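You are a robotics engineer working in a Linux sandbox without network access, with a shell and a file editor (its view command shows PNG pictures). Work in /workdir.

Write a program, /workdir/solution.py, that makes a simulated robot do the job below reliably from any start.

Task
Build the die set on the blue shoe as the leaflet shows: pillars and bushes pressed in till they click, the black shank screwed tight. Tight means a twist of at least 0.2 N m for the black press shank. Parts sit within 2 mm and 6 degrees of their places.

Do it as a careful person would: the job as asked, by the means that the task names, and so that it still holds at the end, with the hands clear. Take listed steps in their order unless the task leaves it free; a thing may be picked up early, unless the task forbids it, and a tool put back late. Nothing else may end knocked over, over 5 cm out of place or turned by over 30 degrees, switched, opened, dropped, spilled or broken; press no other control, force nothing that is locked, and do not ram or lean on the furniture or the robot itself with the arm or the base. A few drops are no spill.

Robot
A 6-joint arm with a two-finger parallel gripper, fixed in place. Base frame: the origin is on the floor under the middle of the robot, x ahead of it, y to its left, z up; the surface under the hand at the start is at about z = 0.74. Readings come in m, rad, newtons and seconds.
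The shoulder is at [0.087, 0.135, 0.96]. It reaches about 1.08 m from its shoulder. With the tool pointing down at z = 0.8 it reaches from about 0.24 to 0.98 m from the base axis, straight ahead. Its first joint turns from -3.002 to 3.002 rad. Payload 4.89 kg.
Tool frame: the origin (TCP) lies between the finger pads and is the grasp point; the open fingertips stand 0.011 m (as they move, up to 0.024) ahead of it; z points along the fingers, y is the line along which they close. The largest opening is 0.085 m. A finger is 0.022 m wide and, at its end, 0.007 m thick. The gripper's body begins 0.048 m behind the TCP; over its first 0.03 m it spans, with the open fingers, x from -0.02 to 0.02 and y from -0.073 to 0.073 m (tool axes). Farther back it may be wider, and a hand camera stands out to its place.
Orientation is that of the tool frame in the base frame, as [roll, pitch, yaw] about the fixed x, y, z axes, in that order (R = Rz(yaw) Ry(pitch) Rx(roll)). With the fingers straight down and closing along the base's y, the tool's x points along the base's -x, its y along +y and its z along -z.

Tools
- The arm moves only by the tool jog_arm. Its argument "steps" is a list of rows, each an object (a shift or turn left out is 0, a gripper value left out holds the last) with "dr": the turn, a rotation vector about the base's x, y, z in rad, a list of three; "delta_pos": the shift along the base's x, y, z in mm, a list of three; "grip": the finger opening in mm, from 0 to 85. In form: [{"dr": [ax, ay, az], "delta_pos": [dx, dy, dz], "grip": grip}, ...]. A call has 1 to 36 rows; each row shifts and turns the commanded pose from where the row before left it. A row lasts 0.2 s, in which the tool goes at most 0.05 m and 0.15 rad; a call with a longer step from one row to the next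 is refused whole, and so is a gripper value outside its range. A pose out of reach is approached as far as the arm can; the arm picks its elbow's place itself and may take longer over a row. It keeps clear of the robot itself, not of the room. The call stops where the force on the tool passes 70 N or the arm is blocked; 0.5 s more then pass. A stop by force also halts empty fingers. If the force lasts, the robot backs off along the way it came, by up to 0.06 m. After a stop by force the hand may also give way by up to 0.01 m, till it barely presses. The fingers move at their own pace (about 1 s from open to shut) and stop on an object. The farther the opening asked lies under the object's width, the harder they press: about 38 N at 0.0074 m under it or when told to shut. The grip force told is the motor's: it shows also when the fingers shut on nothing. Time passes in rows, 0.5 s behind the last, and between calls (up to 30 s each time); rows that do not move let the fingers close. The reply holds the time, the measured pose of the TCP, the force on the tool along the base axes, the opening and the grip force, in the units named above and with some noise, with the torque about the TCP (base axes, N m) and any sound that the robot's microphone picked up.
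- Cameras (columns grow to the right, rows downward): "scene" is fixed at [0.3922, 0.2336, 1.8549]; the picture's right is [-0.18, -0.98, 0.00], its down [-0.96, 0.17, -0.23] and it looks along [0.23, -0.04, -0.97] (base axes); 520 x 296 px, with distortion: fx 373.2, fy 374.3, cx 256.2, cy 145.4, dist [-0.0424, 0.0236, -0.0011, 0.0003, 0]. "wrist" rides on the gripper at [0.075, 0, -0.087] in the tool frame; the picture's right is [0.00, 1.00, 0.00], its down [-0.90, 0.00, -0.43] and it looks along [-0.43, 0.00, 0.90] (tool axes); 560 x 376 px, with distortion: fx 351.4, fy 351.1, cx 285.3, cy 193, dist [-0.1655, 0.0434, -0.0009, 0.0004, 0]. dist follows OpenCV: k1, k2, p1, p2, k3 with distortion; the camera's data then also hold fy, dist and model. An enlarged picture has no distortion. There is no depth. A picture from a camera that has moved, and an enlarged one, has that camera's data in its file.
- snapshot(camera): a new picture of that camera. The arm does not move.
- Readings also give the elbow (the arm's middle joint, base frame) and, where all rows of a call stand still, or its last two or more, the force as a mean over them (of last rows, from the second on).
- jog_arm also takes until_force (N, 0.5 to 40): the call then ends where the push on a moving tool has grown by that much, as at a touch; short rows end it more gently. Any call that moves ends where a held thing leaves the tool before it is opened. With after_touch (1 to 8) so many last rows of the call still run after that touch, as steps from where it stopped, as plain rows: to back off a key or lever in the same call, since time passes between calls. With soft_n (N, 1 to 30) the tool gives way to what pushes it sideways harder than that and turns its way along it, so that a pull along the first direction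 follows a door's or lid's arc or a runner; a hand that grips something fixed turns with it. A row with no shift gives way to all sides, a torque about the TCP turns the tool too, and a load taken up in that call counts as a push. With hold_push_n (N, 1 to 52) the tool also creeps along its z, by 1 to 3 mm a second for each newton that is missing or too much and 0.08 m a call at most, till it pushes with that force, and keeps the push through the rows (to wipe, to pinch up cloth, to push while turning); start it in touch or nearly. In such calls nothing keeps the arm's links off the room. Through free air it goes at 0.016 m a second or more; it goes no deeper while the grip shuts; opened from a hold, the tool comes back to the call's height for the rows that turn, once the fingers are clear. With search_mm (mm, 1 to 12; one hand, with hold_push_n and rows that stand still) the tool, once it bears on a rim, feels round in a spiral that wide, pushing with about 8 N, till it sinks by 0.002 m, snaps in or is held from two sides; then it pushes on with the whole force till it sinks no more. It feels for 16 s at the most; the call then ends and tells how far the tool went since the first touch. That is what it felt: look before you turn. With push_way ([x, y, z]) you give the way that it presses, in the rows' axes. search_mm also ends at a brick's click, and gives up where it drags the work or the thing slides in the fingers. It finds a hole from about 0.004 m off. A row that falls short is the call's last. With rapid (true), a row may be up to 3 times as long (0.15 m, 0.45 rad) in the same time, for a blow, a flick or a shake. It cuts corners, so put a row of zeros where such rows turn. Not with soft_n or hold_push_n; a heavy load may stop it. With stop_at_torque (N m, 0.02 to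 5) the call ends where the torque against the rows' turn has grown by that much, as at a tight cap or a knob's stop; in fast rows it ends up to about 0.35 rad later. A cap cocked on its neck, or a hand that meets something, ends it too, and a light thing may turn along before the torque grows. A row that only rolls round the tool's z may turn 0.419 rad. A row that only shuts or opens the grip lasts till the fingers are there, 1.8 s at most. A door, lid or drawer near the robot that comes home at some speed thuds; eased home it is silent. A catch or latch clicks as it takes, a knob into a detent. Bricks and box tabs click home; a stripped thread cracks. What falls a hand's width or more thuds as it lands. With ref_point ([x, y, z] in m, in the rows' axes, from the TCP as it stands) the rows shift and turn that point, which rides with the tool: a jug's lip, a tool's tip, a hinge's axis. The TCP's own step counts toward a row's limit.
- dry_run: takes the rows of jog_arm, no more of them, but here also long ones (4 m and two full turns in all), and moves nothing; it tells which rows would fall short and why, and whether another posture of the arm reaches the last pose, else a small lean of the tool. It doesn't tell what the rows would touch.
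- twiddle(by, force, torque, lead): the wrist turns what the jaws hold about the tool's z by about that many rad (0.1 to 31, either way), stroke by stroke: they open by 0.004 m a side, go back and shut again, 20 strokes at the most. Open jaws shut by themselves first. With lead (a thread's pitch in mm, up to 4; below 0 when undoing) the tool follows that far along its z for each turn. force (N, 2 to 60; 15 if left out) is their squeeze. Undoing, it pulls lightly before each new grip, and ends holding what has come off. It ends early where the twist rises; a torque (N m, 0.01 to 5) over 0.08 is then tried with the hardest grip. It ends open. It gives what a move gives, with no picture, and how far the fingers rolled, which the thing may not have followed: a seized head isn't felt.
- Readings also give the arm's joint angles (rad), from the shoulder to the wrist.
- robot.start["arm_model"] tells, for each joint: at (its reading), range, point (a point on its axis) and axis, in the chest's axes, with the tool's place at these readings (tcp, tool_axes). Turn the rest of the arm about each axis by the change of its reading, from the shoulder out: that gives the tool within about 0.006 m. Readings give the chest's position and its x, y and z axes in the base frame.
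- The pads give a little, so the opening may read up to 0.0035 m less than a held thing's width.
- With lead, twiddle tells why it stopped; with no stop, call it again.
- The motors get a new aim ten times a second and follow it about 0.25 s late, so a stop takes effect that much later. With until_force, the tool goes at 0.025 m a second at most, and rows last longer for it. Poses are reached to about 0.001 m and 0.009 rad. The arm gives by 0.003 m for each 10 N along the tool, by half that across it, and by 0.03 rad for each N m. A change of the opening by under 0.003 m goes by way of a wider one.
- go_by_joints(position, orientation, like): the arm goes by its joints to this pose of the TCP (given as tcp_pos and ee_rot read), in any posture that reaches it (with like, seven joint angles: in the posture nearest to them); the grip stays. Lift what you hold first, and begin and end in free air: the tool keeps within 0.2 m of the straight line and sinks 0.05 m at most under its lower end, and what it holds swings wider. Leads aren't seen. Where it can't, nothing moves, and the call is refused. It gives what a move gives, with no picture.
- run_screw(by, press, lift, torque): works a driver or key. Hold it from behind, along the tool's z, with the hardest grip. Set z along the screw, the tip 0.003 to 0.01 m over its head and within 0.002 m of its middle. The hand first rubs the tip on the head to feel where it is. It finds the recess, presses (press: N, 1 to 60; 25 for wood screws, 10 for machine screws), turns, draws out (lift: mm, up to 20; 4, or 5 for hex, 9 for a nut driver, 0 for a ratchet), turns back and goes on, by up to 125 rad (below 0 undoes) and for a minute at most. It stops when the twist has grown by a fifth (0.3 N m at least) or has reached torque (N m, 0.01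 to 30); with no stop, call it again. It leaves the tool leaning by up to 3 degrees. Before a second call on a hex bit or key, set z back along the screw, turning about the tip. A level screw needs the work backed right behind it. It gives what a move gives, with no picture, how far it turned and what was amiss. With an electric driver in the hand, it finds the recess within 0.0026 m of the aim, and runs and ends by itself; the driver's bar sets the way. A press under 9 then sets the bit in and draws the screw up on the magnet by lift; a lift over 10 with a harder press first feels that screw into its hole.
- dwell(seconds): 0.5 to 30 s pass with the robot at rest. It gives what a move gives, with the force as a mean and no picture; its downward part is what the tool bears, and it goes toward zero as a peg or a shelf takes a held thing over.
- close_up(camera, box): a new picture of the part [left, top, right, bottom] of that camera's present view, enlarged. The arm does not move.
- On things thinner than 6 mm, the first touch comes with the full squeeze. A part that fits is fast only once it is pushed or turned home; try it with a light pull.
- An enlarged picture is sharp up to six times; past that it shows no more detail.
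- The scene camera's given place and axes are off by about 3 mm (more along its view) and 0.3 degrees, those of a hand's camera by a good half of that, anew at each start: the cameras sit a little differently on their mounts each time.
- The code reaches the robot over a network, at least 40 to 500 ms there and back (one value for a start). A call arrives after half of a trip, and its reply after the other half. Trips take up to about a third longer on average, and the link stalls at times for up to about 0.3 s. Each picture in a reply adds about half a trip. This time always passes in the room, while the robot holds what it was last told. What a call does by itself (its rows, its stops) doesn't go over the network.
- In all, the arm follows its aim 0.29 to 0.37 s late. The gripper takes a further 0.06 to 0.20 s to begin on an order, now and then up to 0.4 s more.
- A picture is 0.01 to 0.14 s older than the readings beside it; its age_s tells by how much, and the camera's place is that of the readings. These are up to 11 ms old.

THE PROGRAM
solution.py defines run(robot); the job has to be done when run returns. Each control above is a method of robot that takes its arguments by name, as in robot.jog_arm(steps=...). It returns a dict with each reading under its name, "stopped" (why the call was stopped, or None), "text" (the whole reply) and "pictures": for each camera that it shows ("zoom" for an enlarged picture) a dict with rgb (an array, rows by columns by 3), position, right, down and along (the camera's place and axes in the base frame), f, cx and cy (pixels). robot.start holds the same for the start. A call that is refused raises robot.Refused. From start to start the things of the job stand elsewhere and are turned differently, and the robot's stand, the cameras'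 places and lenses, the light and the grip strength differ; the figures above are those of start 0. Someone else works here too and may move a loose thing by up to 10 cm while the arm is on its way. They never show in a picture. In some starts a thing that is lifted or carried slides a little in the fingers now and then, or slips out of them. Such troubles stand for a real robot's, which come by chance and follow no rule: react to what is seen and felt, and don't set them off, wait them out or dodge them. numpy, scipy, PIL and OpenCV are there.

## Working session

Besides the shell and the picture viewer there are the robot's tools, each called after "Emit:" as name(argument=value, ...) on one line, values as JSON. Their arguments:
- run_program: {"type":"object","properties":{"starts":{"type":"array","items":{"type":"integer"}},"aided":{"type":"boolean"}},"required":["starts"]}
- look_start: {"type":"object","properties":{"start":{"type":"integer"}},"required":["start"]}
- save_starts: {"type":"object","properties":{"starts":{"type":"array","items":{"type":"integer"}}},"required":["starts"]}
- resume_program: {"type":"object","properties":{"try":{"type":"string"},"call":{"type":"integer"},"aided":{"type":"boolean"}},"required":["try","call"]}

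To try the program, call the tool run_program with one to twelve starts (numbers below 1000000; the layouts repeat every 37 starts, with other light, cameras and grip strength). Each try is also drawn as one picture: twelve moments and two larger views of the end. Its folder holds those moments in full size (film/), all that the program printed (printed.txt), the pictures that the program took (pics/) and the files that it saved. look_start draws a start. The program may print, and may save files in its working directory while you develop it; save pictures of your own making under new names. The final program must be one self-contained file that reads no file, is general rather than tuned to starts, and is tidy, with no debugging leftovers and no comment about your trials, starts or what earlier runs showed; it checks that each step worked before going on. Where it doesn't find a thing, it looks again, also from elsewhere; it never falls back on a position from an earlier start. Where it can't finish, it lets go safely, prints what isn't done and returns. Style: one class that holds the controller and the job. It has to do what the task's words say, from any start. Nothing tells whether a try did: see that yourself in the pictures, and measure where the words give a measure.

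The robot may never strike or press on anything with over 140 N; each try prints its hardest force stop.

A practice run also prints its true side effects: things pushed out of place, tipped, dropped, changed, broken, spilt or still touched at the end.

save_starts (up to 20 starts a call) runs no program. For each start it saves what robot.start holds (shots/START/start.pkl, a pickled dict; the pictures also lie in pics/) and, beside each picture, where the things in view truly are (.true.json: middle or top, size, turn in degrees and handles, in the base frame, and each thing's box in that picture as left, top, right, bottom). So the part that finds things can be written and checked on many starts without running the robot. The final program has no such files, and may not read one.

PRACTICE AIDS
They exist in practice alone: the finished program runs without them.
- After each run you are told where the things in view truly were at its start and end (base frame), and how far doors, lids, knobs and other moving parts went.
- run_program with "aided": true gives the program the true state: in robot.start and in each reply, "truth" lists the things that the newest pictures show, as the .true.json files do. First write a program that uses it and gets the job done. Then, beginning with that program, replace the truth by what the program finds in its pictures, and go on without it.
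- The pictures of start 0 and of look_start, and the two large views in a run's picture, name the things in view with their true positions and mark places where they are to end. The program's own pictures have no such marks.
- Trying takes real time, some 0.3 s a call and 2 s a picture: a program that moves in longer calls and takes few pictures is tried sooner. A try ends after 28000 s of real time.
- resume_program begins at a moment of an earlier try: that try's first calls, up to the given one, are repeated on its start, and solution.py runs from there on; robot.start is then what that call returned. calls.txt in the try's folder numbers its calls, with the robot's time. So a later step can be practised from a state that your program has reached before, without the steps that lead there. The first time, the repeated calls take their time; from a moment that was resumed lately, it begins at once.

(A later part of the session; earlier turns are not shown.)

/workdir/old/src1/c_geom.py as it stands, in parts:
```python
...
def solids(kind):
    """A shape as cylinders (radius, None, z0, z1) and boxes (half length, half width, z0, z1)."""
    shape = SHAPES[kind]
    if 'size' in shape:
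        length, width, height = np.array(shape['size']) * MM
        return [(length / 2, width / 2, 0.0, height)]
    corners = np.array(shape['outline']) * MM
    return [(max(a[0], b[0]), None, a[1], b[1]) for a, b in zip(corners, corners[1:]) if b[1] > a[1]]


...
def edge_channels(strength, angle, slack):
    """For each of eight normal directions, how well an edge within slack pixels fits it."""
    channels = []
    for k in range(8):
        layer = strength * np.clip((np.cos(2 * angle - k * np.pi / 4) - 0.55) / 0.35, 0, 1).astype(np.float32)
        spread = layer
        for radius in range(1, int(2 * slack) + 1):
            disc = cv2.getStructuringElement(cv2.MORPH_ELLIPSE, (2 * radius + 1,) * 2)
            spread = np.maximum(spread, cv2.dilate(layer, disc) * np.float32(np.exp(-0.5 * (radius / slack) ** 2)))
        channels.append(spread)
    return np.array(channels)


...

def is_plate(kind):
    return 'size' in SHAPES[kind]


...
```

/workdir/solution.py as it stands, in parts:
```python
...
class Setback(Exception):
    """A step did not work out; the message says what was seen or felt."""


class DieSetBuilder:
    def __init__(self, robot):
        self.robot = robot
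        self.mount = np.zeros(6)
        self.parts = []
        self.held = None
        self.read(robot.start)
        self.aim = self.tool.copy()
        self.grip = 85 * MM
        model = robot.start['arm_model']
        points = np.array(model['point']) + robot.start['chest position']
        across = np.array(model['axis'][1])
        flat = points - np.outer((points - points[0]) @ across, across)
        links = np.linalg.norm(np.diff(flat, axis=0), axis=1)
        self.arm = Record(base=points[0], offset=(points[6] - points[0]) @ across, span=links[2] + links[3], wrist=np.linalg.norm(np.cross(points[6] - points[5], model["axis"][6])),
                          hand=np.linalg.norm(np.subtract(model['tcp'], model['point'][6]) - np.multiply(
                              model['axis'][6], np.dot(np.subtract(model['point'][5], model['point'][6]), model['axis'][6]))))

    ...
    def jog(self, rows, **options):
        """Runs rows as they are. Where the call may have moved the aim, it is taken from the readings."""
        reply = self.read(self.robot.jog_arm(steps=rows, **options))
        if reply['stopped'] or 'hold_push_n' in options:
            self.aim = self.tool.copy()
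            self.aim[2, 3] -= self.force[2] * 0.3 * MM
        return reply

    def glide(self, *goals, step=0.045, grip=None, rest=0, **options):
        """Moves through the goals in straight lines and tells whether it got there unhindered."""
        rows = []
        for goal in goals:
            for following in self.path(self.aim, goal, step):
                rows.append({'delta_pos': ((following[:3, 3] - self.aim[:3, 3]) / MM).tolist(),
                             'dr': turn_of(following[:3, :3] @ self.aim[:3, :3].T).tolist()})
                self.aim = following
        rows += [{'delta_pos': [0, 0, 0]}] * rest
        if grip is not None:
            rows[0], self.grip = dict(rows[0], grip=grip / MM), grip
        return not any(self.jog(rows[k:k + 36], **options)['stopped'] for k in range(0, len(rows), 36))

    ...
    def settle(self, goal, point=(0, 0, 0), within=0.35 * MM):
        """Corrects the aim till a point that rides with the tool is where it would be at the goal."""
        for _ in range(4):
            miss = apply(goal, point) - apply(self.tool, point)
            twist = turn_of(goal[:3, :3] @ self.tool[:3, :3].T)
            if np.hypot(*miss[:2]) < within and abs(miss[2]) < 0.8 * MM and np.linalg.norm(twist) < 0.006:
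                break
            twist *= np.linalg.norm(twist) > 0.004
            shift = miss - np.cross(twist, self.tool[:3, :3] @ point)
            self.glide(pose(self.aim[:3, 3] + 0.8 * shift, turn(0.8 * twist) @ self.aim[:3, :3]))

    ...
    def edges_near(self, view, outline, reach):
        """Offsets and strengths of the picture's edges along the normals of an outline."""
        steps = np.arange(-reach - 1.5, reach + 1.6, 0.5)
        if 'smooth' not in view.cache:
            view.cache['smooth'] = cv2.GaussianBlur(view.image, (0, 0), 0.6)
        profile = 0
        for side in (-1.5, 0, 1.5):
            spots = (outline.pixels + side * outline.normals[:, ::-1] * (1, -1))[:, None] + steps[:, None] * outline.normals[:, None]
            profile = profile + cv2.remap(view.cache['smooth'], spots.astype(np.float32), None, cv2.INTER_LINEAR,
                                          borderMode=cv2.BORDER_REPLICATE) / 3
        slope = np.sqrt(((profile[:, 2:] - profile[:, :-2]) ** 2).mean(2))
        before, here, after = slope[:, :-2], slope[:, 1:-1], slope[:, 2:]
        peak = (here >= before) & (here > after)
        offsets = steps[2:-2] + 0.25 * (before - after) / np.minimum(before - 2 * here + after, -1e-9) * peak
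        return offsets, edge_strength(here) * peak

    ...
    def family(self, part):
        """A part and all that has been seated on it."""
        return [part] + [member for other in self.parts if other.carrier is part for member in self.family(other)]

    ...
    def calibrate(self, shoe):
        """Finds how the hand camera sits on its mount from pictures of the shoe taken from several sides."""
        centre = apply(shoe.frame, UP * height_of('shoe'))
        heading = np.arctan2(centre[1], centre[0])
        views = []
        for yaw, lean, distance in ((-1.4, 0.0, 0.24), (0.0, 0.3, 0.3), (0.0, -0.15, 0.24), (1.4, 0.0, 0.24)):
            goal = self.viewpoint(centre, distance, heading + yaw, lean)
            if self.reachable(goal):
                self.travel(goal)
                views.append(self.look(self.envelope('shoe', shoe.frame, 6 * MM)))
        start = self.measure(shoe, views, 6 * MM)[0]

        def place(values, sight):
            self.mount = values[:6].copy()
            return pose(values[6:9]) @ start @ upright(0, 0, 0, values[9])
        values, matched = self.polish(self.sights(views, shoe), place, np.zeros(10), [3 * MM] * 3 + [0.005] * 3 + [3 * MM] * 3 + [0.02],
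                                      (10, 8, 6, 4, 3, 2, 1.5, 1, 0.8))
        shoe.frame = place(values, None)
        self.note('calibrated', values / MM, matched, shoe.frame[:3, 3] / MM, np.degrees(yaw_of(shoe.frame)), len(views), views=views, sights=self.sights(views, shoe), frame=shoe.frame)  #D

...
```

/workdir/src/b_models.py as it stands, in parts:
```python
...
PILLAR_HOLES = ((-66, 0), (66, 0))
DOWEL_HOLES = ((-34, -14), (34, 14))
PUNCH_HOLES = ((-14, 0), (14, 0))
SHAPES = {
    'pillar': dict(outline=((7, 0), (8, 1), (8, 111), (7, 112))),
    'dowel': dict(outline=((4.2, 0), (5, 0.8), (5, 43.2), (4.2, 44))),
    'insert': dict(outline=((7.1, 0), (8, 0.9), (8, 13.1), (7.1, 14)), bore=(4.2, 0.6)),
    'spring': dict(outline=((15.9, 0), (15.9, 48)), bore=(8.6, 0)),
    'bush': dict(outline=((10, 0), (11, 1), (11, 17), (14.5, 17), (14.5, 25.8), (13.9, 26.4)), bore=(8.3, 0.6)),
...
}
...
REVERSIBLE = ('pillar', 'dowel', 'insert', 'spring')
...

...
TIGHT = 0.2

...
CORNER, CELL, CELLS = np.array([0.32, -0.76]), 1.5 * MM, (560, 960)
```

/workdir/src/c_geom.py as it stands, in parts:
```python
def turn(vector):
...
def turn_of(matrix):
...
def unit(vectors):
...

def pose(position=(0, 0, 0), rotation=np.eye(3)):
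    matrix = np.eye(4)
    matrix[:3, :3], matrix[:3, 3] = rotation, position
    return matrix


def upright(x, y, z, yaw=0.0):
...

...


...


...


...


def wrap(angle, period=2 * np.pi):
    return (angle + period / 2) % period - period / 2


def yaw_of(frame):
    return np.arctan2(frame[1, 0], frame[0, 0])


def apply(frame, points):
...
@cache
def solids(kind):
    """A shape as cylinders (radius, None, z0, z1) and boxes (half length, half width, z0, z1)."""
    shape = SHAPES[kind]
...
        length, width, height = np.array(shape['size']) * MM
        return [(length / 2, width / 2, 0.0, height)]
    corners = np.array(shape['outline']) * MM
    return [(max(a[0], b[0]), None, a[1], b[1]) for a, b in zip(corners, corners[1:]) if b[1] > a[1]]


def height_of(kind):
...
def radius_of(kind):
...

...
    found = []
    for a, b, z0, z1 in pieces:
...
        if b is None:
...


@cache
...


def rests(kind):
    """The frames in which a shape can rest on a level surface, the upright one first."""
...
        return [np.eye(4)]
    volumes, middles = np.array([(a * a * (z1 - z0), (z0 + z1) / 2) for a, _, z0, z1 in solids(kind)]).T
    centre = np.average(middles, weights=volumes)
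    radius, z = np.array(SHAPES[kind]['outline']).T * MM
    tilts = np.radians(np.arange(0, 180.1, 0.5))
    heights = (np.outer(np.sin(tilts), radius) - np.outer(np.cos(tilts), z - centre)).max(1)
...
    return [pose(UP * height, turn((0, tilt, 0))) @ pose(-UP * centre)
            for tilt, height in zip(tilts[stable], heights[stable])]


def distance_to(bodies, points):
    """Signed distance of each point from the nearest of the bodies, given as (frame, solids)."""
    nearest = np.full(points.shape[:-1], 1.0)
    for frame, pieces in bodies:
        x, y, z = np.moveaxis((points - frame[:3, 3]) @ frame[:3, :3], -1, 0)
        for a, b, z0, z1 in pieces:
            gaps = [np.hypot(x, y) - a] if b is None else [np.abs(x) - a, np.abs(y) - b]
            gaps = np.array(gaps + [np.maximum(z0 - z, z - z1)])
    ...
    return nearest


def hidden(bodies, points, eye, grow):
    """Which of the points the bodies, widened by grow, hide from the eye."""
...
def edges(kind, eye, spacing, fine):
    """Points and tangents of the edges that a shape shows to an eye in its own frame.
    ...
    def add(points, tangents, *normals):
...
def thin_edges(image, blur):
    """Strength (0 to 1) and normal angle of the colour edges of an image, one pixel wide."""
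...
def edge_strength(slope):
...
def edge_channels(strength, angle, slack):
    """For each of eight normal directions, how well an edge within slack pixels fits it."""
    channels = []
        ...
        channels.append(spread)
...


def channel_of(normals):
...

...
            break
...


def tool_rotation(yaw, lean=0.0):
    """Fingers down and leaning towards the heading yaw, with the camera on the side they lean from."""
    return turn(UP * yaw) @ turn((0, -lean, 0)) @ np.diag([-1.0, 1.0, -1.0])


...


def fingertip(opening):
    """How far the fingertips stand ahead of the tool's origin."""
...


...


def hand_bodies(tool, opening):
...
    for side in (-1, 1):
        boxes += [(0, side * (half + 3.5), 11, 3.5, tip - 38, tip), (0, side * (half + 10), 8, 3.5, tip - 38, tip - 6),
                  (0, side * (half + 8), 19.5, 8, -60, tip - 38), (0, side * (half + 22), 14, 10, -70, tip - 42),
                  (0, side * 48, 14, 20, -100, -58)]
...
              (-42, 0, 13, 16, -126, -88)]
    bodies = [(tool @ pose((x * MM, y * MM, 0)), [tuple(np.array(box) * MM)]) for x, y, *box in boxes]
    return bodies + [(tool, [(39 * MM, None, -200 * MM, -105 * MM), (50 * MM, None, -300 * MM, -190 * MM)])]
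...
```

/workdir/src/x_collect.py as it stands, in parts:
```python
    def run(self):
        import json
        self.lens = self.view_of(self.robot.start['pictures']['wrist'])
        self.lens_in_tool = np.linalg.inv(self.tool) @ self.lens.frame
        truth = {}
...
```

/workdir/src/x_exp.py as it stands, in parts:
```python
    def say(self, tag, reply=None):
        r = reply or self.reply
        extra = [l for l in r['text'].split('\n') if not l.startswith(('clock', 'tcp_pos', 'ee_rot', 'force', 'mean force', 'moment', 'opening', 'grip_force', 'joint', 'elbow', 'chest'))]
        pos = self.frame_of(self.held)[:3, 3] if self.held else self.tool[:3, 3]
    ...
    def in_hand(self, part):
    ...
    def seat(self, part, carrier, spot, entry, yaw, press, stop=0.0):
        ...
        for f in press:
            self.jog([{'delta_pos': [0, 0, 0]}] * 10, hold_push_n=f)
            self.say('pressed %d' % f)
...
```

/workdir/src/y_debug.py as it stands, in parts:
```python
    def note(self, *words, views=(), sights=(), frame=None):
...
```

```bash
cd /workdir && mkdir -p old && cp -r src old/src1 && cat > src/a_head.py <<'E'
"""Builds the die set on the blue shoe, in the order of its leaflet.

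Parts are found by matching edge models to the hand camera's pictures, measured again before each
grasp and in the fingers, seated by feel and checked by eye. Lengths are in metres unless marked mm.
"""
from functools import cache
from itertools import product
from types import SimpleNamespace as Record

import cv2
import numpy as np
from scipy.ndimage import minimum_filter1d
from scipy.spatial.transform import Rotation

MM = 0.001
UP = np.array([0.0, 0.0, 1.0])
TABLE = 0.74
STILL = {'delta_pos': [0, 0, 0]}
BLOCKED = 100.0

E
python3 - <<'E'
s=open('/workdir/src/b_models.py').read()
s=s[:s.index("REVERSIBLE =")]+'''PLATES = tuple(kind for kind, shape in SHAPES.items() if 'size' in shape)
REVERSIBLE = ('pillar', 'dowel', 'insert', 'spring')
STANDS = ('rack', 'block')

# The leaflet's steps. In mm on the carrier: the height of the seated part's foot, that of the rim it
# has to pass, and that of the face which the fingers must stay above; then the part's width between
# the fingers and the height above its foot at which their tips hold it.
STEPS = {kind: Record(carrier=carrier, spots=spots, clicks=kind in ('pillar', 'bush'), **{
    name: size * MM for name, size in zip(('level', 'rim', 'face', 'width', 'hold'), sizes)})
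    for kind, carrier, spots, *sizes in (
        ('pillar', 'shoe', PILLAR_HOLES, 4, 22, 22, 16, 82),
        ('dowel', 'shoe', DOWEL_HOLES, 10, 22, 22, 10, 27),
        ('die', 'shoe', ((0, 0),), 22, 54, 22, 50, 3),
        ('insert', 'shoe', PUNCH_HOLES, 22, 36, 36, 16, 7.5),
        ('stripper', 'shoe', ((0, 0),), 36, 54, 22, 50, 3),
        ('spring', 'shoe', PILLAR_HOLES, 22, 116, 22, 32, 28),
        ('bush', 'top', PILLAR_HOLES, 1, 18, 18, 29, 18.5),
        ('top', 'shoe', ((0, 0),), 72, 116, 22, 50, 3),
        ('punch', 'top', PUNCH_HOLES, -32, 18, 18, 13, 42),
        ('shank', 'top', ((0, 0),), 8.5, 18, 18, 25, 26))}
PITCH_MM = 1.25
TIGHT = 0.2

# The stretch of bench that is searched: its corner, the size of a cell, and the cells along x and y.
CORNER, CELL, CELLS = np.array([0.32, -0.76]), 1.5 * MM, (560, 960)
'''
open('/workdir/src/b_models.py','w').write(s)
s=open('/workdir/src/c_geom.py').read()
s=s[:s.index("def is_plate")]
s=s.replace("def solids(kind):","@cache\ndef solids(kind):").replace("if 'size' in shape:","if kind in PLATES:")
s=s.replace('''def yaw_of(frame):''','''def inverse(frame):
    return pose(-frame[:3, 3] @ frame[:3, :3], frame[:3, :3].T)


def raised(frame, rise):
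    return pose(UP * rise) @ frame


def backed(tool, distance):
    return tool @ pose(-UP * distance)


def angle_between(first, second):
    return np.arccos(np.clip((np.sum(first[:3, :3] * second[:3, :3]) - 1) / 2, -1, 1))


def wrap(angle, period=2 * np.pi):
    return (angle + period / 2) % period - period / 2


def yaw_of(frame):''')
s=s.replace('''def distance_to(bodies, points):''','''def skin(pieces, spacing):
    """Points on the surfaces of solids."""
    found = []
    for a, b, z0, z1 in pieces:
        halves = np.array([a, b or a, (z1 - z0) / 2])
        grid = np.array(list(product(*[np.linspace(-1, 1, int(np.ceil(2 * half / spacing)) + 1) for half in halves])))
        grid = grid[np.abs(grid).max(1) == 1]
        if b is None:
            grid[:, :2] = unit(grid[:, :2]) * np.abs(grid[:, :2]).max(1, keepdims=True)
        found.append(grid * halves + UP * (z0 + z1) / 2)
    return np.vstack(found)


@cache
def skin_of(kind):
    return skin(solids(kind), 8 * MM)


def rests(kind):
    """The frames in which a shape can rest on a level surface, the upright one first."""
    if kind in PLATES:
        return [np.eye(4)]
    volumes, middles = np.array([(a * a * (z1 - z0), (z0 + z1) / 2) for a, _, z0, z1 in solids(kind)]).T
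    centre = np.average(middles, weights=volumes)
    radius, z = np.array(SHAPES[kind]['outline']).T * MM
    tilts = np.radians(np.arange(0, 180.1, 0.5))
    heights = (np.outer(np.sin(tilts), radius) - np.outer(np.cos(tilts), z - centre)).max(1)
    stable = (heights <= minimum_filter1d(heights, 9)) & ((tilts < 1.6) | (kind not in REVERSIBLE))
    return [pose(UP * height, turn((0, tilt, 0))) @ pose(-UP * centre)
            for tilt, height in zip(tilts[stable], heights[stable])]


def distance_to(bodies, points):''')
s=s.replace("    return np.array(channels)\n","    return (np.array(channels) * 255).astype(np.uint8)\n")
s=s.rstrip('\n')+'''


def cheapest(options, surcharge):
    """Of (cost, option) pairs, the option whose cost plus surcharge is least, and that sum."""
    best, least = None, BLOCKED
    for cost, option in sorted(options, key=lambda pair: pair[0]):
        if cost >= least - 0.05:
            break
        total = cost + surcharge(option)
        if total < least:
            best, least = option, total
    return best, least


def tool_rotation(yaw, lean=0.0):
    """Fingers down and leaning towards the heading yaw, with the camera on the side they lean from."""
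    return turn(UP * yaw) @ turn((0, -lean, 0)) @ np.diag([-1.0, 1.0, -1.0])


def tilt_of(tool):
    return np.arccos(np.clip(-tool[2, 2], -1, 1))


def fingertip(opening):
    """How far the fingertips stand ahead of the tool's origin."""
    return np.interp(opening / MM, (0, 16, 30, 50, 70, 85), (23.9, 24.2, 23.5, 20.8, 16.2, 11)) * MM


def lowest_tip(tool, opening):
    return tool[2, 3] + tool[2, 2] * fingertip(opening) - abs(tool[2, 0]) * 11 * MM


def hand_bodies(tool, opening):
    """The hand as boxes and cylinders: ten of the fingers, then its body, its camera and the wrist."""
    tip, half, boxes = fingertip(opening) / MM, opening / MM / 2, []
    for side in (-1, 1):
        boxes += [(0, side * (half + 3.5), 11, 3.5, tip - 38, tip), (0, side * (half + 10), 8, 3.5, tip - 38, tip - 6),
                  (0, side * (half + 8), 19.5, 8, -60, tip - 38), (0, side * (half + 22), 14, 10, -70, tip - 42),
                  (0, side * 48, 14, 20, -100, -58)]
    boxes += [(0, 0, 20, 30, -110, -48), (80, 0, 16, 14, -124, -90), (52, 0, 16, 6, -135, -108),
              (-42, 0, 13, 16, -126, -88)]
    bodies = [(tool @ pose((x * MM, y * MM, 0)), [tuple(np.array(box) * MM)]) for x, y, *box in boxes]
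    return bodies + [(tool, [(39 * MM, None, -200 * MM, -105 * MM), (50 * MM, None, -300 * MM, -190 * MM)])]


@cache
def hand_points(opening_mm):
    """Points on the hand in the tool's frame, densest on the fingertips, and a margin for each."""
    points, margins = [], []
    for index, (frame, pieces) in enumerate(hand_bodies(np.eye(4), opening_mm * MM)):
        spacing, margin = (6, 0) if index in (0, 1, 5, 6) else (12, 2) if index < 14 else (25, 5)
        points.append(apply(frame, skin(pieces, spacing * MM)))
        margins += [margin * MM] * len(points[-1])
    return np.vstack(points), np.array(margins)


def in_fingers(kind, x, z, pitch):
    """The frame, in the tool's, of a part whose holding point lies at x, z between the pads."""
    return pose((x, 0, z), tool_rotation(0, pitch).T) @ pose(-UP * STEPS[kind].hold)
'''
open('/workdir/src/c_geom.py','w').write(s)
E
cat > src/d_class.py <<'E'


class Setback(Exception):
    """A step did not work out; the message says what was seen or felt."""


class DieSetBuilder:
    """Holds the arm's controller, what is known of the bench, and the job.

    A part's frame is given in that of what carries it: the tool, another part or (carrier None) the
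    room. It is None while the part's place isn't known.
    """

    def __init__(self, robot):
        self.robot = robot
        self.clicked = False
        self.read(robot.start)
        self.aim = self.tool
        self.home = self.tool
        model = robot.start['arm_model']
        joints, axes = np.array(model['point']), np.array(model['axis'])
        links = np.linalg.norm(np.cross(np.diff(joints, axis=0), axes[1]), axis=1)
        self.arm = Record(base=joints[0] + robot.start['chest position'], offset=(joints[6] - joints[0]) @ axes[1],
                          upper=links[2], fore=links[3], hand=(model['tcp'] - joints[5]) @ axes[6],
                          wrist=np.linalg.norm(np.cross(joints[6] - joints[5], axes[6])))
        self.mountings = []
        self.mount_error = np.zeros(6)
        self.lens = self.view_of(robot.start['pictures']['wrist'])
        kinds = ['shoe', *STANDS] + [kind for kind, step in STEPS.items() for _ in step.spots]
        self.parts = [Record(number=number, kind=kind, frame=None, carrier=None) for number, kind in enumerate(kinds)]
        self.held = None
        self.clutter = np.zeros(CELLS)
        self.doubted = []
        self.surveys = 0
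        self.calibrated = False

    # ---------------------------------------------------------------- what is where

    def root_of(self, part):
        return part if part.carrier is None else self.root_of(part.carrier)

    def family(self, part):
        """A part and all that has been seated on it."""
        return [part] + [member for other in self.parts if other.carrier is part for member in self.family(other)]

    def offset_of(self, member, part):
        return np.eye(4) if member is part else self.offset_of(member.carrier, part) @ member.frame

    def frame_of(self, part):
        root = self.root_of(part)
        return (self.tool if root is self.held else np.eye(4)) @ root.frame @ self.offset_of(part, root)

    def resting(self):
        """The parts that are known to stand somewhere on the bench."""
        return [part for part in self.parts
                if self.root_of(part).frame is not None and self.root_of(part) is not self.held]

    def bodies(self, parts):
        return [(self.frame_of(part), solids(part.kind)) for part in parts]

    def load(self, tool):
        """The kinds and frames of what the hand holds, were it at this pose."""
        return [(member.kind, tool @ self.held.frame @ self.offset_of(member, self.held))
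                for member in (self.family(self.held) if self.held else ())]

    # ---------------------------------------------------------------- moving

    def read(self, reply):
        self.reply = reply  #D
        self.tool = pose(reply['tcp_pos'], Rotation.from_euler('xyz', reply['ee_rot']).as_matrix())
        self.force = np.array(reply.get('mean force', reply['force']))
        self.opening = reply['opening']
        self.clicked |= 'heard' in reply['text'] and ('snap' in reply['text'] or 'click' in reply['text'])
        return reply

    def posture(self, tool):
        """The arm's heading for a pose of the tool, whether it gets there, and points along its last links."""
        arm = self.arm
        wrist = tool[:3, 3] - arm.hand * tool[:3, 2] - arm.base
        heading = np.arctan2(wrist[1], wrist[0]) - np.arcsin(min(1.0, arm.offset / np.hypot(*wrist[:2])))
        across = np.array([-np.sin(heading), np.cos(heading), 0])
        link = unit(np.cross(tool[:3, 2], across))
        joint = wrist - arm.wrist * link
        end = joint - arm.offset * across
        stretch = np.linalg.norm(end)
        along = (arm.upper ** 2 - arm.fore ** 2 + stretch ** 2) / (2 * stretch)
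        elbow = (end * along + np.cross(end, across) * np.sqrt(max(arm.upper ** 2 - along ** 2, 0))) / stretch
        spine = [np.linspace(*ends) for ends in ((wrist, joint, 4), (joint + 0.02 * across, end, 6), (end, elbow, 12))]
        roll = np.arctan2(tool[:3, 1] @ link, -tool[:3, 0] @ link)
        return Record(heading=heading, spine=np.vstack(spine) + arm.base,
                      reached=0.25 < stretch < arm.upper + arm.fore - 0.008 and abs(roll) < 2.88)

    def path(self, start, end, step):
        """Poses along the straight way from start to end, rolling the way that the last joint can."""
        yaws = []
        for tool in (start, end):
            heading = self.posture(tool).heading
            yaws.append(heading + wrap(np.arctan2(-tool[0, 1], tool[1, 1]) - heading))
        first, last = (turn(-UP * yaw) @ tool[:3, :3] for yaw, tool in zip(yaws, (start, end)))
        tilt, shift, roll = turn_of(last @ first.T), end[:3, 3] - start[:3, 3], yaws[1] - yaws[0]
        count = int(np.ceil(max(np.linalg.norm(shift) / step, (abs(roll) + np.linalg.norm(tilt)) / 0.145, 1)))
        return [pose(start[:3, 3] + share * shift, turn(UP * (yaws[0] + share * roll)) @ turn(share * tilt) @ first)
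                for share in np.arange(1, count + 1) / count]

    def jog(self, rows, **options):
        """Runs rows as they are. Where the call may have moved the aim, it is taken from the readings."""
        reply = self.read(self.robot.jog_arm(steps=rows, **options))
        if reply['stopped'] or 'hold_push_n' in options:
            self.aim = raised(self.tool, -self.force[2] * 0.3 * MM)
        return reply

    def glide(self, *goals, step=0.045, grip=None, rest=0, **options):
        """Moves through the goals in straight lines and tells whether it got there unhindered."""
        rows = []
        for goal in goals:
            for following in self.path(self.aim, goal, step):
                rows.append({'delta_pos': ((following[:3, 3] - self.aim[:3, 3]) / MM).tolist(),
                             'dr': turn_of(following[:3, :3] @ self.aim[:3, :3].T).tolist()})
                self.aim = following
        rows += [STILL] * rest
        if grip is not None:
            rows[0] = dict(rows[0], grip=grip / MM)
        return not any(self.jog(rows[k:k + 36], **options)['stopped'] for k in range(0, len(rows), 36))

    def set_grip(self, opening):
        self.jog([{'grip': min(opening / MM, 85)}])

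    def push_down(self, force, **options):
        self.jog([STILL] * 8, hold_push_n=force, push_way=[0, 0, -1], **options)

    def settle(self, goal, point=(0, 0, 0), within=0.35 * MM):
        """Corrects the aim till a point that rides with the tool is where it would be at the goal."""
        for _ in range(4):
            miss = apply(goal, point) - apply(self.tool, point)
            twist = turn_of(goal[:3, :3] @ self.tool[:3, :3].T)
            if np.hypot(*miss[:2]) < within and abs(miss[2]) < 0.8 * MM and np.linalg.norm(twist) < 0.006:
                break
            twist *= np.linalg.norm(twist) > 0.004
            shift = np.clip(miss - np.cross(twist, self.tool[:3, :3] @ point), -3 * MM, 3 * MM)
            self.glide(pose(self.aim[:3, 3] + 0.8 * shift, turn(0.8 * twist) @ self.aim[:3, :3]))

    def crowding(self, points, margins, scale, parts, target=None):
        """A cost for how near points come to the parts and to the clutter. It is BLOCKED where they touch
        the bench or a part; the target may be approached freely."""
        bottoms = points[:, 2] - margins - TABLE
        cost = BLOCKED * (bottoms.min() < 0.7 * MM)
        for part in parts:
            frame = self.frame_of(part)
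            extent = np.hypot(radius_of(part.kind), height_of(part.kind)) + 4 * scale
            near = ((points - frame[:3, 3]) ** 2).sum(1) < (extent + margins) ** 2
            if near.any():
                gap = (distance_to([(frame, solids(part.kind))], points[near]) - margins[near]).min()
                cost += BLOCKED * (gap < 0.7 * MM) + np.exp(-max(gap, 0) / scale) * (self.root_of(part) is not target)
        cells = np.clip((points[:, :2] - CORNER) / CELL, 0, np.subtract(CELLS, 1)).astype(int)
        return cost + 10 * np.sqrt(np.mean(bottoms < self.clutter[tuple(cells.T)]))

    def hazard(self, tool, opening, scale=6 * MM, target=None, loaded=False):
        """The cost of having the arm at a pose, with what it holds if loaded."""
        posture = self.posture(tool)
        if not posture.reached:
            return BLOCKED
        points, margins = hand_points(round(opening / MM))
        cargo = [apply(frame, skin_of(kind)) for kind, frame in self.load(tool) if loaded]
        points = np.vstack([posture.spine, apply(tool, points), *cargo])
        margins = np.r_[np.full(len(posture.spine), 0.05), margins]
        return self.crowding(points, np.pad(margins, (0, len(points) - len(margins))), scale, self.resting(), target)

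    def lifted(self, tool, level, straight):
        """A pose taken straight up, or back along the fingers, till hand and load are this high over the bench."""
        points = [apply(tool, hand_points(0)[0])] + [apply(frame, skin_of(kind)) for kind, frame in self.load(tool)]
        rise = max(0.0, TABLE + level - np.vstack(points)[:, 2].min())
        return raised(tool, rise) if straight else backed(tool, -rise / tool[2, 2])

    def travel(self, goal, grip=None):
        """Goes to a pose by the lowest of several routes that keeps clear of things."""
        routes = [(0.0, [goal])] if np.linalg.norm(goal[:3, 3] - self.aim[:3, 3]) < 0.09 else []
        for level, straight, inward in product((0.07, 0.1, 0.15, 0.2), (True, False), (False, True)):
            ends = [self.lifted(tool, level, straight) for tool in (self.aim, goal)]
            inner = [pose((min(0.0, 0.78 - tool[0, 3]), 0, 0)) @ tool for tool in ends if inward]
            if (straight or max(map(tilt_of, ends)) > 0.1) and (not inward or max(tool[0, 3] for tool in ends) > 0.8):
                routes.append((8 * level + 0.2 * inward + 0.1 * straight, [ends[0], *inner, ends[1], goal]))

        def risk(route):
            poses = [tool for ends in zip([self.aim] + route, route) for tool in self.path(*ends, 0.025)]
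            costs = [self.hazard(tool, max(self.opening, grip or 0), 10 * MM, loaded=True) for tool in poses[:-1]]
            return min(sum(min(cost, 30) for cost in costs), 80 + sum(costs) / 1000)
        route, cost = cheapest(routes, risk)
        self.note('travel', len(route), cost, quiet=cost < 4)  #D
        if not self.glide(*[tool for tool, before in zip(route, [None] + route)
                            if before is None or not np.allclose(tool, before)], grip=grip, rest=1):
            self.say('hindered')  #D
            raise Setback('the arm was stopped on its way')

    # ---------------------------------------------------------------- seeing

    def view_of(self, picture):
        """A picture with its camera. The camera's place is steadier than one reading, so it sets the tool's."""
        axes = Rotation.from_matrix(np.c_[picture['right'], picture['down'], picture['along']]).as_matrix()
        frame = pose(picture['position'], axes)
        self.mountings.append(inverse(self.tool) @ frame)
        mean = np.mean(self.mountings, axis=0)
        self.mounting = pose(mean[:3, 3], Rotation.from_matrix(mean[:3, :3]).as_matrix())
        self.tool = frame @ inverse(self.mounting)
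        return Record(frame=frame, centre=np.array([picture['cx'], picture['cy']]), dist=picture.get('dist'),
                      focal=np.array([picture['f'], picture.get('fy', picture['f'])]),
                      rgb=picture['rgb'],  #D
                      image=np.log(picture['rgb'].astype(np.float32) + 25), size=np.array(picture['rgb'].shape[1::-1]),
                      fingers=hand_bodies(self.tool, self.opening)[:10], cache={},
                      load=[(frame, solids(kind)) for kind, frame in self.load(self.tool)] if self.mountings[1:] else [])

    def camera(self, view):
        return view.frame @ pose(self.mount_error[:3], turn(self.mount_error[3:]))

    def project(self, view, points):
        camera = self.camera(view)
        local = (points - camera[:3, 3]) @ camera[:3, :3]
        flat = local[..., :2] / np.maximum(local[..., 2:], 1e-3)
        if view.dist is not None:
            k1, k2, p1, p2, k3 = view.dist
            x, y = flat[..., 0], flat[..., 1]
            r2 = np.minimum(x * x + y * y, 2)
            gain = 1 + r2 * (k1 + r2 * (k2 + r2 * k3))
            flat = np.stack([x * gain + 2 * p1 * x * y + p2 * (r2 + 2 * x * x),
                             y * gain + p1 * (r2 + 2 * y * y) + 2 * p2 * x * y], -1)
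        return flat * view.focal + view.centre

    def foresee(self, tool, points):
        """Where points would lie in the hand camera's picture."""
        self.lens.frame = tool @ self.mounting
        return self.project(self.lens, points)

    def look(self, part=None, margin=0.0):
        """A picture from the hand camera, enlarged round a part if one is given."""
        if part is not None:
            points = apply(self.frame_of(part), skin_of(part.kind))
            pixels = np.vstack([self.foresee(self.tool, points + margin * axis) for axis in (*np.eye(3), *-np.eye(3))])
            size = self.lens.size
            pixels = np.clip(pixels, 0, size)
            share = np.clip((np.ptp(pixels, axis=0) / size).max(), 1 / 5, 1)
            corner = np.clip((pixels.min(0) + pixels.max(0) - share * size) / 2, 0, (1 - share) * size)
            if share < 0.9:
                box = [*corner.tolist(), *(corner + share * size).tolist()]
                return self.view_of(self.read(self.robot.close_up(camera='wrist', box=box))['pictures']['zoom'])
        return self.view_of(self.read(self.robot.snapshot(camera='wrist'))['pictures']['wrist'])

    def sights(self, views, part, members=None):
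        """Each member of a part's family in each view, with its place on the part and what may hide it."""
        family, found = self.family(part), []
        for view, member in product(views, members or family):
            others = self.bodies([other for other in self.resting() + family * (part is self.held) if other is not member])
            found.append(Record(view=view, kind=member.kind, offset=self.offset_of(member, part),
                                others=others + view.load * (part is not self.held)))
        return found

    def outline(self, sight, frame):
        """The edges that a sight should show: on the shape, in the picture, and their normals there."""
        view = sight.view
        eye = self.camera(view)[:3, 3]
        scale = np.linalg.norm(eye - apply(frame, UP * height_of(sight.kind))) / view.focal[0]
        local, tangents = edges(sight.kind, apply(inverse(frame), eye), max(4 * scale, 0.8 * MM), scale < 0.42 * MM)
        points = apply(frame, local)
        pixels = self.project(view, points)
        shown = (pixels > 3).all(1) & (pixels < view.size - 4).all(1)
        if shown.any():
            shown &= ~hidden(view.fingers, points, eye, 0.6 * MM) & ~hidden(sight.others, points, eye, -0.3 * MM)
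        along = unit(self.project(view, apply(frame, local + 1e-4 * tangents)) - pixels)
        return Record(local=local[shown], pixels=pixels[shown], normals=along[shown, ::-1] * (-1, 1), scale=scale)

    def edges_near(self, view, outline, reach):
        """Offsets and strengths of the picture's edges along the normals of an outline."""
        steps = np.arange(-reach - 1.5, reach + 1.6, 0.5)
        if 'smooth' not in view.cache:
            view.cache['smooth'] = cv2.GaussianBlur(view.image, (0, 0), 0.6)
        profile = 0
        for side in (-1.5, 0, 1.5):
            spots = outline.pixels + side * outline.normals[:, ::-1] * (1, -1)
            spots = (spots[:, None] + steps[:, None] * outline.normals[:, None]).astype(np.float32)
            profile = profile + cv2.remap(view.cache['smooth'], spots, None, cv2.INTER_LINEAR,
                                          borderMode=cv2.BORDER_REPLICATE) / 3
        slope = np.sqrt(((profile[:, 2:] - profile[:, :-2]) ** 2).mean(2))
        before, here, after = slope[:, :-2], slope[:, 1:-1], slope[:, 2:]
        peak = (here >= before) & (here > after)
        offsets = steps[2:-2] + 0.25 * (before - after) / np.minimum(before - 2 * here + after, -1e-9) * peak
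        return offsets, edge_strength(here) * peak

    def motions(self, sight, place, values, outline):
        """How the points of an outline move in the picture with each of the values that place a part."""
        return np.stack([self.project(sight.view, apply(place(values + axis * 1e-5) @ sight.offset, outline.local))
                         - outline.pixels for axis in np.eye(len(values))], -1) / 1e-5

    def search(self, sights, place, values, spans, slack):
        """The values within spans for which place(values) puts the most edges where the pictures have them."""
        grids = [np.arange(-round(span / step), round(span / step) + 1) * step for span, step in spans]
        trials = np.stack(np.meshgrid(*grids, indexing='ij'), -1).reshape(-1, len(grids))
        total = -1e-3 * np.linalg.norm(trials, axis=1)
        for sight in sights:
            view, outline = sight.view, self.outline(sight, place(values) @ sight.offset)
            pixels = float(np.clip(round(2 * slack / outline.scale) / 2, 1, 4))
            if pixels not in view.cache:
                view.cache[pixels] = edge_channels(*thin_edges(view.image, 0.8), pixels)
            for start, moves, channel in zip(outline.pixels, self.motions(sight, place, values, outline),
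                                             channel_of(outline.normals)):
                u, v = np.clip(np.rint(start + trials @ moves.T), 0, view.size - 1).astype(int).T
                total += view.cache[pixels][channel, v, u]
        return values + trials[total.argmax()]

    def polish(self, sights, place, values, spread, widths=(2.5, 1.5, 1.0, 0.8)):
        """Refines values by least squares on the nearest edges. Gives them, and how well the edges match,
        less half of what chance would give."""
        first, prior, quality = values, np.diag(1 / np.square(spread)), 0.0
        for width in widths:
            rows = []
            for sight in sights:
                outline = self.outline(sight, place(values) @ sight.offset)
                if len(outline.local):
                    rows.append((*self.edges_near(sight.view, outline, max(np.ceil(2.5 * width), 8)),
                                 (self.motions(sight, place, values, outline) * outline.normals[..., None]).sum(1)))
            if sum(len(row[0]) for row in rows) < 12:
                return values, 0.0
            offsets, strengths, motions = (np.vstack(column) for column in zip(*rows))
            change = np.zeros(len(values))
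            for _ in range(6):
                miss = offsets - (motions @ change)[:, None]
                weights = strengths * np.exp(-0.5 * (miss / width) ** 2)
                support = weights.sum(1) + 1e-9
                trust = 0.2 * support / (support + 0.15)
                change = np.linalg.solve(motions.T @ (motions * trust[:, None]) + prior, prior @ (first - values)
                                         + motions.T @ (trust * (weights * offsets).sum(1) / support))
            values = values + change
            before, here, after = ((strengths * np.exp(-0.5 * ((miss - shift) / 1.2) ** 2)).max(1).mean()
                                   for shift in (-5, 0, 5))
            quality = here - (before + after) / 4
        return values, quality

    def slider(self, part, frame):
        """Places a part by shifts along x, y and z and a turn about the vertical through its middle."""
        middle = apply(frame, UP * height_of(part.kind) / 2)
        return lambda values: pose(middle + values[:3], turn(UP * values[3])) @ pose(-middle) @ frame

    def measure(self, part, views, play):
        """Measures a part that stands within play of where it is thought to be; gives its frame and quality."""
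        frame, sights = self.frame_of(part), self.sights(views, part)
        swing = (part.kind in PLATES or abs(frame[2, 2]) < 0.99) / max(radius_of(part.kind), height_of(part.kind) / 2)
        place, values = self.slider(part, frame), np.zeros(4)
        for span, slack in ((play, max(play / 8, 0.5 * MM)), (1.2 * MM, 0.3 * MM)):
            spans = [(span, slack), (span, slack), (0, 1), (span * swing, slack * (swing or 1))]
            values = self.search(sights, place, values, spans, slack)
        values, quality = self.polish(sights, place, values, (MM, MM, 1e-6, MM * swing + 1e-6))
        self.note('measure', part.kind, values / MM, quality, views=views, sights=sights, frame=place(values))  #D
        return place(values), quality

    def viewpoint(self, target, distance, rotation):
        return pose(target - rotation @ apply(self.mounting, UP * distance), rotation)

    def go_to_see(self, part, handy=None, unlike=None):
        """Goes to a pose from which a part shows well: the handy one if that will do, and on another side
        than the pose unlike."""
        frame = self.frame_of(part)
        points = self.plan_view(part, pose(rotation=frame[:3, :3]))[0] + frame[:3, 3]
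        points = points[::len(points) // 100 + 1]
        centre, size = points.mean(0), np.linalg.norm(np.ptp(points, axis=0))
        others, heading = self.bodies(self.resting()), np.arctan2(centre[1], centre[0])
        options = [] if handy is None else [(0.0, handy)]
        for yaw, lean, farther, aside in product(np.arange(-3, 4) * np.pi / 4, (0, 0.3, 0.6), (0, 0.06, 0.12),
                                                 (0, -0.4, 0.4) if self.held else (0,)):
            rotation, distance = tool_rotation(heading + yaw, lean), 0.19 + size / 4 + farther
            tool = self.viewpoint(centre + aside * distance * rotation[:, 1], distance, rotation)
            detour = angle_between(tool, self.aim if handy is None else handy)
            options.append((0.4 + 0.15 * detour + lean + 5 * farther + abs(aside), tool))

        def drawback(tool):
            cost = self.hazard(tool, self.opening, 10 * MM, loaded=True)
            if cost < BLOCKED:
                pixels = self.foresee(tool, points)
                screens = hand_bodies(tool, self.opening)[:10] + [(at, solids(kind)) for kind, at in self.load(tool)]
                lost = hidden(others + screens, points, self.lens.frame[:3, 3], -0.5 * MM)
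                cost += 8 * max(0, np.mean(lost | (pixels < 10).any(1) | (pixels > self.lens.size - 10).any(1)) - 0.3)
            return cost + 3 * (unlike is not None and angle_between(tool, unlike) < 0.6)
        tool = cheapest(options, drawback)[0]
        if tool is None:
            raise Setback(f'there is no place from which to look at the {part.kind}')
        self.travel(tool)

    def calibrate(self, shoe):
        """Finds how the hand camera sits on its mount from pictures of the shoe taken from several sides."""
        centre = apply(shoe.frame, UP * height_of('shoe'))
        heading, views = np.arctan2(centre[1], centre[0]), []
        for yaw, lean, nearest in ((-1.5, 0, 0.22), (0, 0.4, 0.3), (0, -0.25, 0.24), (0, 0, 0.2), (1.5, 0, 0.22),
                                   (2.4, 0, 0.22)):
            rotation = tool_rotation(heading + yaw, lean)
            tool, cost = cheapest([(10 * farther, self.viewpoint(centre, nearest + farther, rotation))
                                   for farther in (0, 0.03, 0.06, 0.1)], lambda tool: self.hazard(tool, 0, 10 * MM))
            if cost < 2:
                self.travel(tool)
                views.append(self.look(shoe, 8 * MM))
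        slide = self.slider(shoe, shoe.frame)

        def place(values):
            self.mount_error = values[4:]
            return slide(values[:4])
        sights = self.sights(views, shoe)
        values, quality = self.polish(sights, place, np.zeros(10), [3 * MM, 3 * MM, 1e-6, 0.02] + [3 * MM] * 3 + [0.005] * 3,
                                      (12, 10, 8, 6, 4, 3, 2, 1.5, 1, 0.8, 0.8))
        self.calibrated = len(views) >= 3 and quality > 0.4
        shoe.frame = place(values * self.calibrated)
        self.note('calibrated', values / MM, quality, shoe.frame[:3, 3] / MM, np.degrees(yaw_of(shoe.frame)), len(views), views=views, sights=sights, frame=shoe.frame)  #D
E
cat > src/e_survey.py <<'E'

    # ---------------------------------------------------------------- finding

    def flatten(self, view):
        """A view as it falls on the bench: its colours, its edges as double-angle vectors, and where it shows."""
        camera = self.camera(view)
        eye, size = camera[:3, 3], 520
        corner = (eye + camera[:3, 2] * (TABLE - eye[2]) / camera[2, 2])[:2] - size / 2 * CELL
        points = np.dstack([*(np.indices((size, size)) * CELL + corner[:, None, None]), np.full((size, size), TABLE)])
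        pixels, coarse = self.project(view, points).astype(np.float32), points[2::4, 2::4].reshape(-1, 3)

        def covered(bodies, grow):
            return np.kron(hidden(bodies, coarse, eye, grow).reshape(size // 4, -1), np.ones((4, 4), bool))
        shown = ((pixels > 2) & (pixels < view.size - 3)).all(2) & ~covered(view.fingers + view.load, 2.5 * MM)
        image = cv2.remap(view.image, pixels, None, cv2.INTER_LINEAR, borderMode=cv2.BORDER_REPLICATE)
        strength, angle = thin_edges(image, 0.6)
        field = 2 * cv2.GaussianBlur(np.dstack([np.cos(2 * angle), np.sin(2 * angle)]) * strength[..., None], (0, 0), 0.8)
        field *= shown[..., None] / np.maximum(np.linalg.norm(field, axis=2, keepdims=True), 1)
        return Record(eye=eye, corner=corner, shown=shown, covered=covered, busy=thin_edges(image, 0.9)[0] > 0.7,
                      layers=np.dstack([field, shown]).astype(np.float32))

    def stack(self, flats, height, corner=CORNER, cells=CELLS):
        """The sum of flattened views over cells of the bench, each brought up to a height."""
        total = 0
        for flat in flats:
            scale = (flat.eye[2] - TABLE) / (flat.eye[2] - TABLE - height)
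            x, y = (flat.eye[:2] + scale * (corner - flat.eye[:2]) - flat.corner) / CELL
            total = total + cv2.warpAffine(flat.layers, np.array([[scale, 0, y], [0, scale, x]]), cells[::-1],
                                           flags=cv2.INTER_LINEAR | cv2.WARP_INVERSE_MAP)
        return total

    def map_clutter(self, flats):
        """Heights over the bench up to which something that is not a known part may stand."""
        def disc(diameter):
            return cv2.getStructuringElement(cv2.MORPH_ELLIPSE, (int(diameter / CELL) | 1,) * 2)
        carvers = []
        for flat in flats:
            busy = flat.busy & flat.shown & ~flat.covered(self.bodies(self.resting()), 7 * MM)
            busy = cv2.dilate(cv2.morphologyEx(busy.astype(np.uint8), cv2.MORPH_CLOSE, disc(0.05)), disc(0.005))
            layers = np.dstack([flat.shown & (busy == 0), flat.shown]).astype(np.float32)
            carvers.append(Record(eye=flat.eye, corner=flat.corner, layers=layers))
        heights, standing = np.zeros(CELLS), self.stack(carvers, 0.0)[..., 1] > 0.5
        for height in np.arange(0.0075, 0.27, 0.015):
            bare, shown = np.moveaxis(self.stack(carvers, height), 2, 0)
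            standing &= bare <= 0.3 * shown
            heights += 0.015 * standing
        heights = cv2.morphologyEx(heights, cv2.MORPH_OPEN, disc(0.011))
        # A plain wall shows no edges, so one is assumed a little to the left of everything that was found.
        wall = max([0.42] + [self.frame_of(part)[1, 3] for part in self.resting()]) + 0.06
        heights[:, int((wall - CORNER[1]) / CELL):] = 1.0
        self.clutter = cv2.dilate(heights, disc(0.016))

    def plan_view(self, part, rest):
        """Points and tangents of the edges that a part and all that is seated on it show from straight above."""
        eye, found = UP * 5, []
        members = [(member.kind, rest @ self.offset_of(member, part)) for member in self.family(part)]
        for kind, frame in members:
            points, tangents = edges(kind, apply(inverse(frame), eye), CELL, False)
            points, tangents = apply(frame, points), tangents @ frame[:3, :3].T
            others = [(other, solids(name)) for name, other in members if other is not frame]
            shown = (np.abs(tangents[:, 2]) < 0.7) & ~hidden(others, points, eye, -0.3 * MM)
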